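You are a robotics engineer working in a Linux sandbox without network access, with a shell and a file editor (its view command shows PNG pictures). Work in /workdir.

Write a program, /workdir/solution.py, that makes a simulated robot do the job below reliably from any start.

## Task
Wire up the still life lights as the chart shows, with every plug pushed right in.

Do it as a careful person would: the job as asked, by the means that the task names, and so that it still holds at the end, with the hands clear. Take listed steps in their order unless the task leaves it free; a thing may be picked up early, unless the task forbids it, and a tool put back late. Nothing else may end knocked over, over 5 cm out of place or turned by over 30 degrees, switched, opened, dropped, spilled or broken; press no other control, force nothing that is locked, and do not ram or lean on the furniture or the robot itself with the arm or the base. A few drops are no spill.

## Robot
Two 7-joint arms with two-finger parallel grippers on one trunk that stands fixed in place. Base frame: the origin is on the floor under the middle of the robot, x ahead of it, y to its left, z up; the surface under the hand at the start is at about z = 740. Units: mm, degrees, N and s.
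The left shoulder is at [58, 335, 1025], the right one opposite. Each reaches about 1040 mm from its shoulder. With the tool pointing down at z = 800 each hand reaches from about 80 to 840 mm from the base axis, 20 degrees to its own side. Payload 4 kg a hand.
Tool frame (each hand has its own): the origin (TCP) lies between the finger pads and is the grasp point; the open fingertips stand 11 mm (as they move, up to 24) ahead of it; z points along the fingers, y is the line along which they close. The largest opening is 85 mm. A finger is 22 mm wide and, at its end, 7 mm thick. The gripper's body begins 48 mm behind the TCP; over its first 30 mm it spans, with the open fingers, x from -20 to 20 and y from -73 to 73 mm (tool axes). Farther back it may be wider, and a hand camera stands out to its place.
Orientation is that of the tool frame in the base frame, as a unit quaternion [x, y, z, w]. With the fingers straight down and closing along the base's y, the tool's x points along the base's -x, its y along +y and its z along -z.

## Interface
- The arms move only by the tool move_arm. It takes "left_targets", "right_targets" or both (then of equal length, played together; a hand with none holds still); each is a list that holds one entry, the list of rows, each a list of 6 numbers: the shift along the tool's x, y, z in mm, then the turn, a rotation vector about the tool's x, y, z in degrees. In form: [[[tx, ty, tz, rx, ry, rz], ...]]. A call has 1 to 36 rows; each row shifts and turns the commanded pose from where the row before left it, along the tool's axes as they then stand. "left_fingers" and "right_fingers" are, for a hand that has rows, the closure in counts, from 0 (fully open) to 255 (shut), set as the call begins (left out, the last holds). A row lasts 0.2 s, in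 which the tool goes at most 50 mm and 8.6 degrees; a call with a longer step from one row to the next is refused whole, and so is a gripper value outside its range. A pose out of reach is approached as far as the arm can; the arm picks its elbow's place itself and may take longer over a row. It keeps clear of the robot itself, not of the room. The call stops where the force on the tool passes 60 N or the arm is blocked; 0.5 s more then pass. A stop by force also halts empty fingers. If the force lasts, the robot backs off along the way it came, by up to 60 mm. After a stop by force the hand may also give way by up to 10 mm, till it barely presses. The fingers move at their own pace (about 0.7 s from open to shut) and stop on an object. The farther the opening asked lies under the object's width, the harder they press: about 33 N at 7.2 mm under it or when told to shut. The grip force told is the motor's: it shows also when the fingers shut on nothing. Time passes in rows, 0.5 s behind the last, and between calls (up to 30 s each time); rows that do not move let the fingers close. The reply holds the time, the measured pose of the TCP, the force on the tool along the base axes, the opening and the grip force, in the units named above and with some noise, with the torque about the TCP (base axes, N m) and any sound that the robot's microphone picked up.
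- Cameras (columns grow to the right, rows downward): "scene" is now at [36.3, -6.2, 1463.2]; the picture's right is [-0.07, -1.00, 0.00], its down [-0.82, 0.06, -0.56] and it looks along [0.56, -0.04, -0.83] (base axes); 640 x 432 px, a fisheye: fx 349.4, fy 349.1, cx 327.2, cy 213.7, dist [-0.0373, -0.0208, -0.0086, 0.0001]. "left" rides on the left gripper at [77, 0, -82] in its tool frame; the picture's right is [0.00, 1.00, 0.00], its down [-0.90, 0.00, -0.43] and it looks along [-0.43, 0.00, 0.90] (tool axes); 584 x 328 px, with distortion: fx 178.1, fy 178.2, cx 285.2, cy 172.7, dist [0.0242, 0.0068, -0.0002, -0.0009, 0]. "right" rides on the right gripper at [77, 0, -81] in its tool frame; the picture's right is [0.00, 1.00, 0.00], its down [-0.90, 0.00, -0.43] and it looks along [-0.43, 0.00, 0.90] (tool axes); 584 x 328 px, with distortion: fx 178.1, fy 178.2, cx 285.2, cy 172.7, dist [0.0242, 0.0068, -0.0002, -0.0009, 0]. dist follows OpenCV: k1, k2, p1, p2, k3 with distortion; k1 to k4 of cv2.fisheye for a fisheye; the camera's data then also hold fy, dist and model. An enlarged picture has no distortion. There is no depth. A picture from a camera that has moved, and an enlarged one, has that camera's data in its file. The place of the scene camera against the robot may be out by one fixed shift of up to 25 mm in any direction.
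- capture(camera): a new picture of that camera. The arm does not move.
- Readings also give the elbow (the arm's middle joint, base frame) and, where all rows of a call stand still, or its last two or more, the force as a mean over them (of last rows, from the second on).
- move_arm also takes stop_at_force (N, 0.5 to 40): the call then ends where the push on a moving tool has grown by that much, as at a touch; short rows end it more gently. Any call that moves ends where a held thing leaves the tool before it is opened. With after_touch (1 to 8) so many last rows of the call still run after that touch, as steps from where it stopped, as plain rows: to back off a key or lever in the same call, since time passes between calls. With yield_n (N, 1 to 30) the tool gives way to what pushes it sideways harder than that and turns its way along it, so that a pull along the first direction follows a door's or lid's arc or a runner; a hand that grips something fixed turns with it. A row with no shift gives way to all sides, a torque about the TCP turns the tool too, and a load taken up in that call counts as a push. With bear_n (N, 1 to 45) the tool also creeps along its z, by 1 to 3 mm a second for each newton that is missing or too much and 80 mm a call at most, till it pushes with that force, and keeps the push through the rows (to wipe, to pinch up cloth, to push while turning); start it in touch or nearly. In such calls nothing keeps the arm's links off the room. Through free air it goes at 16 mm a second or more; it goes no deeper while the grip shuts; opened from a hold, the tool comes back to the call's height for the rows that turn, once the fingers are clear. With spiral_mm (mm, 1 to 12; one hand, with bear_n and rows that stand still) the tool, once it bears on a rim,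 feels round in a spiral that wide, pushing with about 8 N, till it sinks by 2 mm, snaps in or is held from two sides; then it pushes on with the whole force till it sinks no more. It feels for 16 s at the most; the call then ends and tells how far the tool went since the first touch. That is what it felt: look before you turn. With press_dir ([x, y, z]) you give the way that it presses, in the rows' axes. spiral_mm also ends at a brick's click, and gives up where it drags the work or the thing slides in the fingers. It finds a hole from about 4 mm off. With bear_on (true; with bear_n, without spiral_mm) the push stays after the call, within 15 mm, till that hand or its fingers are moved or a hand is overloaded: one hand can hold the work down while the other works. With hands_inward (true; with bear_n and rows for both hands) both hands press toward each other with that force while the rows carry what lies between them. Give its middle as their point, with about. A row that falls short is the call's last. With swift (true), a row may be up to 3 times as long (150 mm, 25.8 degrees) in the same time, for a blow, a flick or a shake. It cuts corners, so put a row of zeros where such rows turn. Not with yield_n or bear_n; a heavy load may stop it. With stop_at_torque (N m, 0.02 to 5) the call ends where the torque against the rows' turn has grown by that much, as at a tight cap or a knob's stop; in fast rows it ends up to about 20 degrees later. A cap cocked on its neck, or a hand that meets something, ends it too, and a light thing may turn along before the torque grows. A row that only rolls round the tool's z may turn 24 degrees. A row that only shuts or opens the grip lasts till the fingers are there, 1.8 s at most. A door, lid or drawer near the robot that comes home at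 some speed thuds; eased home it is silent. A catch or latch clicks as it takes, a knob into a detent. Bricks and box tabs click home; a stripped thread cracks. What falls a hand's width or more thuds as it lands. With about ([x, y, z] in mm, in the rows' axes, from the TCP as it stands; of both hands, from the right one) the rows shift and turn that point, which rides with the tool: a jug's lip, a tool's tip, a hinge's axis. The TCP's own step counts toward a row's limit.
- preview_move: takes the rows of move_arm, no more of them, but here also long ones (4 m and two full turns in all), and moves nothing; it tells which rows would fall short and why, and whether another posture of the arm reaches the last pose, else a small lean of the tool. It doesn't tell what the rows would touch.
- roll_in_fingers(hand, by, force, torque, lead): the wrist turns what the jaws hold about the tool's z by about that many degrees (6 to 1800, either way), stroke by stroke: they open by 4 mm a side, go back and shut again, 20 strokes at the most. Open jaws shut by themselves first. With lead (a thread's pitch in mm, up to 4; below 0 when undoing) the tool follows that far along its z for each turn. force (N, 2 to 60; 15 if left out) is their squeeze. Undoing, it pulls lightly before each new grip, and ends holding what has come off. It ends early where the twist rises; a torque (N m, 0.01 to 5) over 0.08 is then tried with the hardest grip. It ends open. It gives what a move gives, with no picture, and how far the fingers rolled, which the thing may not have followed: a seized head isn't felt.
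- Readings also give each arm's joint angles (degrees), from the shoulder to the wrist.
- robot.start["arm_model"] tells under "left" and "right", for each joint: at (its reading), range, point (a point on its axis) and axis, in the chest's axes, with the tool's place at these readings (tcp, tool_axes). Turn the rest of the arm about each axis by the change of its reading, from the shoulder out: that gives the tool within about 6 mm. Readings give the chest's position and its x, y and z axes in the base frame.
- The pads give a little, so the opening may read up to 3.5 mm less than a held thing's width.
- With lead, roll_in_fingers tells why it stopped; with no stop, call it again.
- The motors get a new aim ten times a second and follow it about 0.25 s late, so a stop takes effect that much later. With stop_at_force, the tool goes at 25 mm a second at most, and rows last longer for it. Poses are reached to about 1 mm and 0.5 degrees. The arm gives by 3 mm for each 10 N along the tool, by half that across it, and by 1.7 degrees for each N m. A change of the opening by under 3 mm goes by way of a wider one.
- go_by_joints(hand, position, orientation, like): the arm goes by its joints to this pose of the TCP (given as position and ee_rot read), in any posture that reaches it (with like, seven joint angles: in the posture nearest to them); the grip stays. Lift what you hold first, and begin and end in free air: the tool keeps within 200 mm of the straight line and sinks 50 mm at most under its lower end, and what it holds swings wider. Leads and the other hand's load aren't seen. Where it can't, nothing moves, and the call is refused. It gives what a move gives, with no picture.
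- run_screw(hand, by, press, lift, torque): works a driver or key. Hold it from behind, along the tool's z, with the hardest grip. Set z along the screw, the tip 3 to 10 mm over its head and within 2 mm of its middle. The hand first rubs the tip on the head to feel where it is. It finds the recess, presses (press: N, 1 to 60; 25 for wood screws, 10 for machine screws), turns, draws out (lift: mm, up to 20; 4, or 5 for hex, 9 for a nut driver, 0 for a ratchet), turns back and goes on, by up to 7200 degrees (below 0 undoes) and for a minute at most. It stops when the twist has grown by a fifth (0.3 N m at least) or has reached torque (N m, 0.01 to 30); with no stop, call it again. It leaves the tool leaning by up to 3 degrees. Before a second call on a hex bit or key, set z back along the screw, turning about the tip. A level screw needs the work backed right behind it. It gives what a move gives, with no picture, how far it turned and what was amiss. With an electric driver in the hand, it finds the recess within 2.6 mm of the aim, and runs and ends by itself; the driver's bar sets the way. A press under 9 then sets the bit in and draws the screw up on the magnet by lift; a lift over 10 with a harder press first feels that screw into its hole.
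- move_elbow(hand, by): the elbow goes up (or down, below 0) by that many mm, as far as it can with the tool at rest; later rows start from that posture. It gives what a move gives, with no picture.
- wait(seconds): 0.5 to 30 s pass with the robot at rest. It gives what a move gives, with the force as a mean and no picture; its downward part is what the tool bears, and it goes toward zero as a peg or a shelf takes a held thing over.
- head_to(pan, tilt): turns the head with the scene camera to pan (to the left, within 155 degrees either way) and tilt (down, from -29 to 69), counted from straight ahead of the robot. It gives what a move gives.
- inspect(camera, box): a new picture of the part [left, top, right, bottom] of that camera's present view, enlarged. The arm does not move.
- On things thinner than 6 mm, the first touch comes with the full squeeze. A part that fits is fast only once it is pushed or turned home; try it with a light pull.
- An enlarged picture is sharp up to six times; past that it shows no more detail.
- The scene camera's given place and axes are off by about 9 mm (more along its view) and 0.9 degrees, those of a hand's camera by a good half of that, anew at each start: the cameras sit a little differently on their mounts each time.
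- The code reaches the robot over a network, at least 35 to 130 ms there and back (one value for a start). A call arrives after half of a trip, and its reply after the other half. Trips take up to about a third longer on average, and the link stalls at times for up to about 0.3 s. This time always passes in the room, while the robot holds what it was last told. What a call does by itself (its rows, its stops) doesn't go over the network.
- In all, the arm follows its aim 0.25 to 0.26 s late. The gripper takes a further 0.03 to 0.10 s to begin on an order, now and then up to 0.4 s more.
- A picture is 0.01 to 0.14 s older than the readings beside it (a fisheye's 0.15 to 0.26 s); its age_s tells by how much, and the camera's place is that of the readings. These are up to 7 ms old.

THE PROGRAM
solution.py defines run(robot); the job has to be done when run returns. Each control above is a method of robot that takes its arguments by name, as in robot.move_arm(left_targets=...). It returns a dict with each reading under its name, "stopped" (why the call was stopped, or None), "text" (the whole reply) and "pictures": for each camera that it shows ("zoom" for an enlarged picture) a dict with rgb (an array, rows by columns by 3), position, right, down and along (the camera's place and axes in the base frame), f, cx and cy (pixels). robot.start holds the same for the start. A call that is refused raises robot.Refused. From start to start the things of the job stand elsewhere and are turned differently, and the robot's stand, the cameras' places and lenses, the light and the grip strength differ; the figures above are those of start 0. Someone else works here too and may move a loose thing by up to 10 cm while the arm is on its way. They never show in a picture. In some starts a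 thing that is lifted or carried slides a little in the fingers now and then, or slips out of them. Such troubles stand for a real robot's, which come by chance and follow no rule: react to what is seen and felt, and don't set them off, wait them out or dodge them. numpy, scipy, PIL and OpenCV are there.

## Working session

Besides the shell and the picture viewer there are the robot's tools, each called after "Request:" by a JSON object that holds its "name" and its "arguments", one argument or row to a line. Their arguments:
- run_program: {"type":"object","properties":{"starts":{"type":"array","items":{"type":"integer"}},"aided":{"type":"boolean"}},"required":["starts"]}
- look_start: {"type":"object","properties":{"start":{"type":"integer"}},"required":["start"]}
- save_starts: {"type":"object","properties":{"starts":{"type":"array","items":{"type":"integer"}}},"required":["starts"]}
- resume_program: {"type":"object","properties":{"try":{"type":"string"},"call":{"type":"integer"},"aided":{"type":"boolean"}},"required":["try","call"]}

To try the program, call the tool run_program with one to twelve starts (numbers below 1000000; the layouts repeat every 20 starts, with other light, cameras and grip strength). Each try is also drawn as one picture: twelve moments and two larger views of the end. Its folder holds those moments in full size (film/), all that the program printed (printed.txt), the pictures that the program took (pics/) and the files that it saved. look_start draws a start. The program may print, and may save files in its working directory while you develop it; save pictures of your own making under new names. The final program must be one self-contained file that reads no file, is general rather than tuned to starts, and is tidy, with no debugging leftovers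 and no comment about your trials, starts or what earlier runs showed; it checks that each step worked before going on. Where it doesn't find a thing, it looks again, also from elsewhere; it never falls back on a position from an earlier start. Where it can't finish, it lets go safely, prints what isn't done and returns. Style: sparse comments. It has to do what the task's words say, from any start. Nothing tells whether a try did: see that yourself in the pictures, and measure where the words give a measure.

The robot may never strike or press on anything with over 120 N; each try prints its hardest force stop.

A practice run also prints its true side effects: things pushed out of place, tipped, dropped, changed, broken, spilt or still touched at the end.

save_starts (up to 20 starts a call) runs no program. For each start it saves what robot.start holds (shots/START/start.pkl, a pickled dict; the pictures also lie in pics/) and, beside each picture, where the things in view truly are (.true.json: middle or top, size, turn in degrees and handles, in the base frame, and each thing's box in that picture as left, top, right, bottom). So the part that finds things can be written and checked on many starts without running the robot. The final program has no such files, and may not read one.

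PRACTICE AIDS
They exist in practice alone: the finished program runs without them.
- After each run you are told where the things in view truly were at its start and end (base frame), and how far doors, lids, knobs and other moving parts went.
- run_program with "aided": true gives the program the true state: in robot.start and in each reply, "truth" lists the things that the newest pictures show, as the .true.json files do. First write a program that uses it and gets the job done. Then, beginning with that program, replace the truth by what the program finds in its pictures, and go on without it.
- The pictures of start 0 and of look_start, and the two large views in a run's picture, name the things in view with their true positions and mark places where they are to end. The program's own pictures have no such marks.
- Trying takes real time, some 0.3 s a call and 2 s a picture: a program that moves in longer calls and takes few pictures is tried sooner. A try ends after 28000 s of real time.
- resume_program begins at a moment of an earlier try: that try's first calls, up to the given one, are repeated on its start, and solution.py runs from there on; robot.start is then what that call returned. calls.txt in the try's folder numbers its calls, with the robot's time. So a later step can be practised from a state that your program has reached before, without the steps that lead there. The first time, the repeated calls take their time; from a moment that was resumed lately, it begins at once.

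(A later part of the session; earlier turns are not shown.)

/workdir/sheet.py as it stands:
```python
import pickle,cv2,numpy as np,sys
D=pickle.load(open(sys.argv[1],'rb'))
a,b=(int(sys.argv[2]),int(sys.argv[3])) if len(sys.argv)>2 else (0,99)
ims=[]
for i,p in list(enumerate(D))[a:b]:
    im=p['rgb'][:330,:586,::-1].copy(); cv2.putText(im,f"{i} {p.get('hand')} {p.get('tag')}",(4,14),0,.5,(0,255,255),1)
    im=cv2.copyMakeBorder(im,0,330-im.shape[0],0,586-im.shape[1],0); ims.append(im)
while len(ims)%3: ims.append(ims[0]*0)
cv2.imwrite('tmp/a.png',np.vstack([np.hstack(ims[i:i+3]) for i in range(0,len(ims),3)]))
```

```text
truly, at the start (base frame, mm): green lead middle [314.0, 202.0, 739.0]; green plug middle [420.0, 175.0, 746.0], turned -117.0 degrees; green plug middle [398.0, 132.0, 746.0], turned -117.0 degrees; white lead middle [371.0, -115.0, 744.0]; white plug middle [443.0, -36.0, 746.0], turned -57.0 degrees; white plug middle [482.0, -80.0, 746.0], turned -61.0 degrees; black lead middle [400.0, -216.0, 742.0]; black plug middle [510.0, -216.0, 746.0], turned -103.0 degrees; black plug middle [498.0, -265.0, 746.0], turned -103.0 degrees; yellow lead middle [315.0, -319.0, 737.0]; yellow plug middle [424.0, -309.0, 746.0], turned -94.0 degrees; yellow plug middle [420.0, -353.0, 746.0], turned -99.0 degrees; blue spotlight middle [650.0, -284.0, 807.0], turned -90.0 degrees; cream spotlight middle [649.0, -390.0, 807.0], turned -90.0 degrees; battery pack middle [626.0, 88.0, 782.0], turned -85.0 degrees; red spotlight middle [637.0, 215.0, 807.0], turned -86.0 degrees
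truly, at the end (base frame, mm): green lead middle [314.0, 202.0, 739.0]; green plug middle [420.0, 175.0, 746.0], turned -117.0 degrees; green plug middle [398.0, 132.0, 746.0], turned -117.0 degrees; white lead middle [371.0, -115.0, 744.0]; white plug middle [443.0, -36.0, 746.0], turned -57.0 degrees; white plug middle [482.0, -80.0, 746.0], turned -61.0 degrees; black lead middle [400.0, -216.0, 742.0]; black plug middle [510.0, -216.0, 746.0], turned -103.0 degrees; black plug middle [498.0, -265.0, 746.0], turned -103.0 degrees; yellow lead middle [315.0, -319.0, 737.0]; yellow plug middle [424.0, -309.0, 746.0], turned -94.0 degrees; yellow plug middle [420.0, -353.0, 746.0], turned -99.0 degrees; cream spotlight middle [649.0, -390.0, 807.0], turned -90.0 degrees; blue spotlight middle [650.0, -284.0, 807.0], turned -90.0 degrees; red spotlight middle [637.0, 215.0, 807.0], turned -86.0 degrees
04.  840.] -> [ 483.7 -104.9  839. ] ang [-0.11  0.23  0.23] F [-0.2, -0.1, -1.1] T [0.01, -0.01, 0.01] w 85.3 0.0 t 14.0 []
go right [ 505. -144.  840.] -> [ 503.8 -144.6  840.4] ang [ 0.02 -0.   -0.08] F [0.4, -0.3, -0.1] T [0.0, -0.01, -0.02] w 85.3 0.1 t 16.1 []
go right [505. -64. 840.] -> [504.6 -64.5 839.3] ang [-0.06 -0.12 -0.03] F [0.0, -0.3, 0.3] T [-0.01, 0.0, 0.0] w 85.3 0.0 t 18.9 []
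go right [ 547. -264.  880.] -> [ 545.6 -264.   878.5] ang [ 0.   -0.07  0.  ] F [0.3, -0.5, -0.3] T [0.01, 0.01, 0.02] w 13.7 0.1 t 21.1 []
go right [ 546. -370.  880.] -> [ 546.1 -370.4  880.3] ang [ 0.   -0.07  0.  ] F [-0.1, 0.6, -0.2] T [-0.01, 0.02, -0.03] w 13.7 0.0 t 22.9 []
go right [ 505.75 -215.02  856.54] -> [ 504.9 -215.1  856.1] ang [ 0.09 -0.23  0.18] F [-0.4, -1.1, -0.3] T [-0.03, -0.04, 0.0] w 28.5 0.0 t 24.9 []
go right [ 419.64 -308.7   856.54] -> [ 418.5 -308.9  855.3] ang [-0.03 -0.05  0.09] F [-0.6, 0.2, 0.2] T [0.03, -0.02, 0.02] w 28.5 0.0 t 26.8 []
go right [ 350. -400. 1050.] -> [ 349.4 -400.5 1049.7] ang [ 0.   -0.11  0.23] F [0.2, 0.4, 0.8] T [0.03, -0.02, 0.02] w 28.5 0.1 t 28.8 []
go left [ 485. -104.  860.] -> [ 486.2 -103.4  859.4] ang [ 0.2  -0.34  0.3 ] F [0.2, -0.8, -0.4] T [-0.05, 0.0, 0.01] w 84.9 0.0 t 32.7 []
go left [ 485. -104.  810.] -> [ 486.3 -102.5  808.8] ang [ 0.16 -0.18  0.2 ] F [-0.2, 0.3, -0.7] T [0.01, -0.03, 0.0] w 84.9 0.1 t 34.1 []
go left [ 485. -104.  840.] -> [ 485.  -103.8  839.2] ang [-0.11 -0.23  0.  ] F [0.5, -0.2, -0.1] T [0.0, 0.04, 0.01] w 84.9 0.1 t 36.0 []
go left [ 505. -144.  840.] -> [ 504.6 -143.9  839.4] ang [0.09 0.25 0.05] F [0.2, -0.1, -0.1] T [0.01, -0.01, 0.0] w 84.9 0.1 t 38.0 []
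go left [505. -64. 840.] -> [504.6 -63.2 840.6] ang [-0.    0.1  -0.03] F [0.7, -0.2, -0.7] T [-0.03, -0.01, 0.0] w 84.9 0.1 t 40.9 []
go left [523. 108. 880.] -> [523.3 107.8 880.3] ang [ 0.   -0.07  0.  ] F [-0.3, 0.2, 0.8] T [-0.03, -0.02, 0.03] w 13.8 0.0 t 42.9 []
go left [534. 235. 880.] -> [534.3 236.4 879.2] ang [ 0.   -0.07  0.  ] F [-0.4, 0.6, -0.7] T [0.03, 0.0, 0.04] w 13.8 0.0 t 44.8 []
go left [439.34 -38.38 856.54] -> [438.3 -37.1 855.4] ang [ 0.44 -0.14 -0.  ] F [0.0, -0.6, 0.7] T [-0.01, -0.02, 0.03] w 28.8 0.1 t 47.4 []
go left [416.11 176.98 856.54] -> [414.8 176.8 855.3] ang [-0.1  -0.06 -0.2 ] F [0.3, 0.1, 0.1] T [-0.01, 0.0, -0.01] w 28.8 0.1 t 50.2 []
go left [ 350.  400. 1050.] -> [ 348.6  401.1 1050.2] ang [-0.11 -0.    0.11] F [0.6, -0.4, 0.4] T [-0.02, 0.01, -0.04] w 28.8 0.1 t 52.7 []

start 32: the program crashed; ended at 8 s after 4 calls; force stops 0; side effects: none; picture: runs/007_start32/film.png
truly, at the start (base frame, mm): green lead middle [509.0, 416.0, 742.0]; green plug middle [608.0, 369.0, 746.0], turned -128.0 degrees; green plug middle [577.0, 330.0, 746.0], turned -128.0 degrees; white lead middle [521.0, 199.0, 742.0]; white plug middle [630.0, 185.0, 746.0], turned -110.0 degrees; white plug middle [612.0, 138.0, 746.0], turned -110.0 degrees; black lead middle [480.0, 23.0, 742.0]; black plug middle [585.0, 59.0, 746.0], turned -84.0 degrees; black plug middle [590.0, 10.0, 746.0], turned -84.0 degrees; yellow lead middle [531.0, -201.0, 742.0]; yellow plug middle [641.0, -202.0, 746.0], turned -104.0 degrees; yellow plug middle [629.0, -250.0, 746.0], turned -104.0 degrees; blue spotlight middle [750.0, -135.0, 807.0], turned -90.0 degrees; cream spotlight middle [748.0, -244.0, 807.0], turned -92.0 degrees
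truly, at the end (base frame, mm): green lead middle [509.0, 416.0, 742.0]; green plug middle [608.0, 369.0, 746.0], turned -128.0 degrees; green plug middle [577.0, 330.0, 746.0], turned -128.0 degrees; white lead middle [521.0, 199.0, 742.0]; white plug middle [630.0, 185.0, 746.0], turned -110.0 degrees; white plug middle [612.0, 138.0, 746.0], turned -110.0 degrees; black lead middle [480.0, 23.0, 742.0]; black plug middle [585.0, 59.0, 746.0], turned -84.0 degrees; black plug middle [590.0, 10.0, 746.0], turned -84.0 degrees; yellow lead middle [531.0, -201.0, 742.0]; yellow plug middle [641.0, -202.0, 746.0], turned -104.0 degrees; yellow plug middle [629.0, -250.0, 746.0], turned -104.0 degrees
go left [ 350.  400. 1050.] -> [ 350.2  400.  1048.5] ang [-0.11 -0.    0.  ] F [-0.2, 0.4, 0.8] T [0.01, 0.01, 0.03] w 85.2 0.0 t 3.3 []
go right [ 350. -400. 1050.] -> [ 350.4 -400.9 1051.2] ang [ 0.11 -0.   -0.  ] F [0.0, -0.4, 0.2] T [-0.01, 0.02, -0.01] w 85.3 0.0 t 6.7 []
Traceback (most recent call last):
  File "solution.py", line 71, in run
    c=np.array(T['blue spotlight']['centre'])+[-65,180,-67]
               ~^^^^^^^^^^^^^^^^^^
KeyError: 'blue spotlight'

start 35: the program ran to its end; ended at 54 s after 46 calls; force stops 0; side effects: none; picture: runs/007_start35/film.png
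truly, at the start (base frame, mm): green lead middle [308.0, 279.0, 742.0]; green plug middle [407.0, 328.0, 746.0], turned -77.0 degrees; green plug middle [418.0, 279.0, 746.0], turned -77.0 degrees; white lead middle [315.0, 27.0, 742.0]; white plug middle [422.0, 52.0, 746.0], turned -91.0 degrees; white plug middle [423.0, 2.0, 746.0], turned -90.0 degrees; black lead middle [310.0, -48.0, 744.0]; black plug middle [414.0, -103.0, 746.0], turned -131.0 degrees; black plug middle [370.0, -129.0, 746.0], turned -123.0 degrees; yellow lead middle [315.0, -300.0, 742.0]; yellow plug middle [392.0, -221.0, 746.0], turned -58.0 degrees; yellow plug middle [418.0, -263.0, 746.0], turned -58.0 degrees; battery pack middle [516.0, 188.0, 782.0], turned -90.0 degrees; blue spotlight middle [550.0, -184.0, 807.0], turned -90.0 degrees; cream spotlight middle [549.0, -290.0, 807.0], turned -90.0 degrees; red spotlight middle [546.0, 303.0, 807.0], turned -90.0 degrees
truly, at the end (base frame, mm): green lead middle [308.0, 279.0, 742.0]; green plug middle [407.0, 328.0, 746.0], turned -77.0 degrees; green plug middle [418.0, 279.0, 746.0], turned -77.0 degrees; white lead middle [315.0, 27.0, 742.0]; white plug middle [422.0, 52.0, 746.0], turned -91.0 degrees; white plug middle [423.0, 2.0, 746.0], turned -90.0 degrees; black lead middle [310.0, -48.0, 744.0]; black plug middle [414.0, -103.0, 746.0], turned -131.0 degrees; black plug middle [370.0, -129.0, 746.0], turned -123.0 degrees; yellow lead middle [315.0, -300.0, 742.0]; yellow plug middle [392.0, -221.0, 746.0], turned -58.0 degrees; yellow plug middle [418.0, -263.0, 746.0], turned -58.0 degrees; red spotlight middle [546.0, 303.0, 807.0], turned -90.0 degrees; cream spotlight middle [549.0, -290.0, 807.0],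 turned -90.0 degrees; battery pack middle [516.0, 188.0, 782.0], turned -90.0 degrees; blue spotlight middle [550.0, -184.0, 807.0], turned -90.0 degrees
-0.01] w 85.3 0.1 t 12.2 []
go right [385.  -4. 840.] -> [384.7  -4.7 840.4] ang [ 0.23  0.23 -0.23] F [0.1, 0.1, -0.3] T [-0.06, 0.01, -0.01] w 85.3 0.1 t 14.1 []
go right [405. -44. 840.] -> [404.7 -44.5 839.5] ang [-0.04  0.21 -0.07] F [0.9, -0.1, -0.5] T [0.0, 0.0, -0.01] w 85.3 0.0 t 16.2 []
go right [405.  36. 840.] -> [404.4  35.8 840.8] ang [ 0.13  0.2  -0.08] F [-0.1, 0.4, -0.5] T [0.01, -0.01, 0.02] w 85.3 0.1 t 19.1 []
go right [ 447. -164.  880.] -> [ 446.3 -167.1  881. ] ang [ 0.1   0.17 -0.13] F [0.3, -0.1, -0.2] T [-0.03, -0.01, 0.02] w 13.5 0.1 t 21.3 []
go right [ 446. -270.  880.] -> [ 443.4 -272.4  881.3] ang [ 0.09  0.17 -0.24] F [0.2, 0.4, 1.2] T [0.0, 0.0, 0.02] w 13.5 0.0 t 23.0 []
go right [ 410.7  -100.14  856.54] -> [ 410.6 -101.6  857.5] ang [-0.24  0.11  0.18] F [-0.5, -0.2, -0.5] T [-0.04, 0.01, -0.03] w 28.1 0.1 t 25.3 []
go right [ 388.3  -223.31  856.54] -> [ 388.6 -223.1  855.7] ang [-0.03  0.17 -0.01] F [-1.2, -0.5, 0.6] T [-0.01, 0.03, -0.02] w 28.1 0.1 t 28.6 []
go right [ 350. -400. 1050.] -> [ 350.5 -401.4 1051.2] ang [ 0.23 -0.11  0.11] F [-0.6, 0.0, 0.0] T [-0.01, 0.0, 0.0] w 28.1 0.2 t 30.9 []
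go left [385.  -4. 860.] -> [387.4  -4.3 861.2] ang [ 0.11 -0.09 -0.03] F [0.5, -0.5, 0.9] T [0.01, -0.01, 0.01] w 85.2 0.0 t 34.9 []
go left [385.  -4. 810.] -> [384.6  -2.6 811.3] ang [0.16 0.29 0.2 ] F [0.5, 0.2, 0.1] T [-0.01, 0.01, -0.03] w 85.2 0.1 t 36.3 []
go left [385.  -4. 840.] -> [384.5  -3.5 840.7] ang [ 0. -0.  0.] F [0.0, 0.6, -0.5] T [-0.04, -0.02, 0.0] w 85.2 0.1 t 38.2 []
go left [405. -44. 840.] -> [404.6 -45.1 840.2] ang [-0.06 -0.14 -0.07] F [-0.5, 0.0, -0.5] T [0.01, 0.03, 0.0] w 85.2 0.1 t 40.3 []
go left [405.  36. 840.] -> [404.2  35.3 840. ] ang [-0.1   0.13  0.09] F [0.4, 0.1, 0.5] T [0.01, -0.02, -0.01] w 85.2 0.0 t 43.2 []
go left [413. 208. 880.] -> [411.1 206.5 877.5] ang [ 0.13 -0.07  0.1 ] F [-0.1, -0.7, -0.6] T [0.03, 0.0, -0.01] w 13.5 0.0 t 45.3 []
go left [443. 323. 880.] -> [444.1 323.5 876.9] ang [ 0.01 -0.07  0.11] F [-0.7, 0.5, 0.9] T [-0.04, 0.01, -0.01] w 13.5 0.1 t 47.0 []
go left [417.63  52.08 856.54] -> [416.   50.5 859.9] ang [ 0.12 -0.07  0.18] F [0.7, -0.8, 0.2] T [0.0, 0.01, -0.02] w 29.0 0.2 t 49.5 []
go left [402.75 327.02 856.54] -> [403.8 326.2 860.5] ang [ 0.1   0.15 -0.19] F [0.2, 0.4, 0.3] T [0.0, -0.01, -0.02] w 29.0 0.0 t 52.0 []
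go left [ 350.  400. 1050.] -> [ 346.   400.5 1053.7] ang [-0.11  0.11  0.11] F [0.1, 0.3, -0.3] T [0.02, 0.01, -0.02] w 29.0 0.0 t 54.1 []

start 37: the program crashed; ended at 8 s after 4 calls; force stops 0; side effects: none; picture: runs/007_start37/film.png
truly, at the start (base frame, mm): green lead middle [511.0, 239.0, 744.0]; green plug middle [586.0, 317.0, 747.0], turned -59.0 degrees; green plug middle [617.0, 275.0, 746.0], turned -57.0 degrees; white lead middle [499.0, 240.0, 744.0]; white plug middle [602.0, 199.0, 747.0], turned -125.0 degrees; white plug middle [571.0, 156.0, 747.0], turned -128.0 degrees; black lead middle [474.0, 15.0, 742.0]; black plug middle [582.0, 34.0, 746.0], turned -93.0 degrees; black plug middle [580.0, -16.0, 746.0], turned -93.0 degrees; yellow lead middle [502.0, -273.0, 742.0]; yellow plug middle [596.0, -216.0, 746.0], turned -72.0 degrees; yellow plug middle [611.0, -263.0, 746.0], turned -72.0 degrees; cream spotlight middle [749.0, -240.0, 807.0], turned -90.0 degrees; blue spotlight middle [750.0, -135.0, 807.0], turned -90.0 degrees; lamp dimmer middle [725.0, 53.0, 777.0], turned -95.0 degrees; battery pack middle [732.0, 232.0, 782.0], turned -89.0 degrees
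truly, at the end (base frame, mm): green lead middle [511.0, 239.0, 744.0]; green plug middle [586.0, 317.0, 747.0], turned -59.0 degrees; green plug middle [617.0, 275.0, 746.0], turned -57.0 degrees; white lead middle [499.0, 240.0, 744.0]; white plug middle [602.0, 199.0, 747.0], turned -125.0 degrees; white plug middle [571.0, 156.0, 747.0], turned -128.0 degrees; black lead middle [474.0, 15.0, 742.0]; black plug middle [582.0, 34.0, 746.0], turned -93.0 degrees; black plug middle [580.0, -16.0, 746.0], turned -93.0 degrees; yellow lead middle [502.0, -273.0, 742.0]; yellow plug middle [596.0, -216.0, 746.0], turned -72.0 degrees; yellow plug middle [611.0, -263.0, 746.0], turned -72.0 degrees
go left [ 350.  400. 1050.] -> [ 349.8  402.2 1049.8] ang [-0.11  0.11  0.  ] F [-0.4, -0.3, -0.8] T [0.01, 0.04, 0.01] w 85.2 0.1 t 3.4 []
go right [ 350. -400. 1050.] -> [ 349.9 -401.3 1050.4] ang [0.   0.11 0.  ] F [-0.1, 0.2, 0.3] T [-0.03, 0.02, -0.01] w 85.2 0.0 t 6.0 []
Traceback (most recent call last):
  File "solution.py", line 71, in run
    c=np.array(T['blue spotlight']['centre'])+[-65,180,-67]
               ~^^^^^^^^^^^^^^^^^^
KeyError: 'blue spotlight'

start 39: the program ran to its end; ended at 54 s after 46 calls; force stops 0; side effects: none; picture: runs/007_start39/film.png
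truly, at the start (base frame, mm): green lead middle [373.0, 122.0, 742.0]; green plug middle [482.0, 103.0, 746.0], turned -113.0 degrees; green plug middle [462.0, 57.0, 746.0], turned -113.0 degrees; white lead middle [364.0, -113.0, 743.0]; white plug middle [458.0, -55.0, 746.0], turned -72.0 degrees; white plug middle [473.0, -103.0, 746.0], turned -72.0 degrees; black lead middle [346.0, -204.0, 743.0]; black plug middle [457.0, -196.0, 747.0], turned -96.0 degrees; black plug middle [447.0, -243.0, 746.0], turned -98.0 degrees; yellow lead middle [281.0, -379.0, 741.0]; yellow plug middle [375.0, -321.0, 746.0], turned -71.0 degrees; yellow plug middle [391.0, -368.0, 746.0], turned -71.0 degrees; battery pack middle [585.0, 90.0, 782.0], turned -90.0 degrees; blue spotlight middle [597.0, -271.0, 807.0], turned -94.0 degrees; cream spotlight middle [598.0, -380.0, 807.0], turned -87.0 degrees; red spotlight middle [596.0, 203.0, 807.0], turned -90.0 degrees
truly, at the end (base frame, mm): green lead middle [373.0, 122.0, 742.0]; green plug middle [482.0, 103.0, 746.0], turned -113.0 degrees; green plug middle [462.0, 57.0, 746.0], turned -113.0 degrees; white lead middle [364.0, -113.0, 743.0]; white plug middle [458.0, -55.0, 746.0], turned -72.0 degrees; white plug middle [473.0, -103.0, 746.0], turned -72.0 degrees; black lead middle [346.0, -204.0, 743.0]; black plug middle [457.0, -196.0, 747.0], turned -96.0 degrees; black plug middle [447.0, -243.0, 746.0], turned -98.0 degrees; yellow lead middle [281.0, -379.0, 741.0]; yellow plug middle [375.0, -321.0, 746.0], turned -71.0 degrees; yellow plug middle [391.0, -368.0, 746.0], turned -71.0 degrees; cream spotlight middle [598.0, -380.0, 807.0], turned -87.0 degrees; blue spotlight middle [597.0, -271.0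, 807.0], turned -94.0 degrees; red spotlight middle [596.0, 203.0, 807.0], turned -90.0 degrees
1] w 85.2 0.1 t 12.7 []
go right [432. -91. 840.] -> [432.3 -90.4 839.5] ang [ 0. -0.  0.] F [0.3, 0.8, -0.1] T [-0.04, 0.01, -0.02] w 85.2 0.1 t 14.9 []
go right [ 452. -131.  840.] -> [ 452.6 -130.7  839.8] ang [ 0.08 -0.11  0.17] F [-1.2, -0.9, -1.0] T [-0.01, -0.01, 0.03] w 85.2 0.1 t 16.9 []
go right [452. -51. 840.] -> [451.7 -49.9 839.7] ang [-0.21  0.06  0.33] F [0.3, -0.4, -0.6] T [0.04, -0.01, 0.0] w 85.2 0.1 t 19.8 []
go right [ 494. -251.  880.] -> [ 493.2 -251.3  879.9] ang [-0.23  0.05  0.02] F [0.2, -0.6, -0.6] T [0.0, -0.01, 0.0] w 13.5 0.0 t 22.1 []
go right [ 495. -360.  880.] -> [ 495.6 -358.5  878.7] ang [-0.01 -0.07 -0.11] F [-0.3, 0.1, -0.7] T [0.01, 0.01, -0.02] w 13.5 0.0 t 23.8 []
go right [ 452.66 -195.54  857.54] -> [ 451.3 -194.1  856. ] ang [-0.04 -0.15  0.24] F [0.2, 0.3, 0.3] T [-0.04, 0.0, 0.01] w 28.6 0.1 t 25.9 []
go right [ 370.87 -322.42  856.54] -> [ 371.3 -321.6  857.1] ang [-0.02 -0.13 -0.13] F [0.1, -0.3, -0.5] T [0.01, 0.03, 0.0] w 28.6 0.1 t 27.8 []
go right [ 350. -400. 1050.] -> [ 350.6 -398.8 1049.4] ang [ 0.11 -0.11 -0.23] F [-1.1, 0.3, 0.4] T [-0.01, -0.02, 0.01] w 28.6 0.0 t 29.9 []
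go left [432. -91. 860.] -> [429.6 -92.2 858.5] ang [0.14 0.16 0.08] F [0.8, 0.1, -1.0] T [0.01, -0.01, 0.02] w 85.4 0.0 t 33.9 []
go left [432. -91. 810.] -> [431.  -92.5 808.9] ang [0.14 0.29 0.09] F [-0.2, 0.1, -0.1] T [-0.01, 0.01, 0.04] w 85.4 0.2 t 35.4 []
go left [432. -91. 840.] -> [431.5 -91.  840. ] ang [ 0.11 -0.23 -0.  ] F [0.3, 0.6, -0.1] T [0.0, -0.02, 0.03] w 85.4 0.1 t 37.2 []
go left [ 452. -131.  840.] -> [ 450.6 -132.1  840.3] ang [-0.23  0.05 -0.05] F [0.7, 0.0, -0.3] T [-0.02, 0.05, -0.01] w 85.4 0.1 t 39.3 []
go left [452. -51. 840.] -> [451.1 -52.6 840. ] ang [-0.03 -0.01 -0.03] F [0.3, -0.4, -0.8] T [-0.01, -0.01, 0.0] w 85.4 0.2 t 42.2 []
go left [482. 110. 880.] -> [480.5 110.8 882.9] ang [-0.09 -0.07  0.24] F [-1.1, 0.2, 0.6] T [0.0, 0.01, 0.02] w 13.3 0.1 t 44.3 []
go left [493. 223. 880.] -> [493.5 224.3 881. ] ang [-0.09 -0.07  0.24] F [-0.2, 0.3, -0.4] T [-0.01, -0.01, 0.0] w 13.3 0.1 t 46.0 []
go left [453.85 -56.35 856.54] -> [454.8 -57.3 854.8] ang [ 0.11 -0.13  0.16] F [-0.8, 0.2, 0.5] T [0.02, 0.0, 0.01] w 28.2 0.0 t 48.7 []
go left [477.98 104.71 856.54] -> [477.1 104.7 857.2] ang [0.02 0.07 0.26] F [0.4, 0.2, 0.9] T [0.01, 0.01, -0.01] w 28.2 0.0 t 50.9 []
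go left [ 350.  400. 1050.] -> [ 349.3  398.9 1049.9] ang [ 0.11  0.11 -0.  ] F [0.1, 0.0, 0.2] T [0.02, -0.01, 0.03] w 28.2 0.1 t 53.8 []
```

```bash
cd /workdir; ls runs
```

```text
002_start0
003_start0
004_start0
005_start0
006_start0
007_start21
007_start22
007_start23
007_start25
007_start27
007_start28
007_start30
007_start31
007_start32
007_start35
007_start37
007_start39
```

```bash
cd /workdir; python3 - <<'EOF'
import pickle,cv2,numpy as np
D=pickle.load(open('runs/007_start28/D.pkl','rb'))
for p in D[:5]: print(p['tag'],p['rgb'].shape,p['f'],p['cx'],p['cy'],p['along'])
for p in D[:5]:
    for t in p['truth']:
        if 'chart' in t['name']: print(t)
ims=[cv2.copyMakeBorder(p['rgb'][:,:,::-1],0,640-p['rgb'].shape[0],0,640-p['rgb'].shape[1],0) for p in D[:5]]
D=pickle.load(open('runs/007_start35/D.pkl','rb'))
p=D[1];ims.append(cv2.copyMakeBorder(p['rgb'][:,:,::-1],0,640-p['rgb'].shape[0],0,640-p['rgb'].shape[1],0))
cv2.imwrite('tmp/b.png',np.vstack([np.hstack(ims[:3]),np.hstack(ims[3:])]))
EOF
python3 sheet.py runs/007_start28/D.pkl 8 23
```

```text
full (432, 640, 3) 349.4 327.2 213.7 [ 0.5727 -0.001  -0.8198]
table (640, 640, 3) 486.3 281.6 255.8 [ 0.5727 -0.001  -0.8198]
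half (640, 640, 3) 934.5 541.3 125.1 [ 0.5727 -0.001  -0.8198]
half (640, 640, 3) 914.1 -33.6 118.1 [ 0.5727 -0.001  -0.8197]
chart (640, 640, 3) 1183.9 302.4 769.7 [ 0.5727 -0.001  -0.8197]
```

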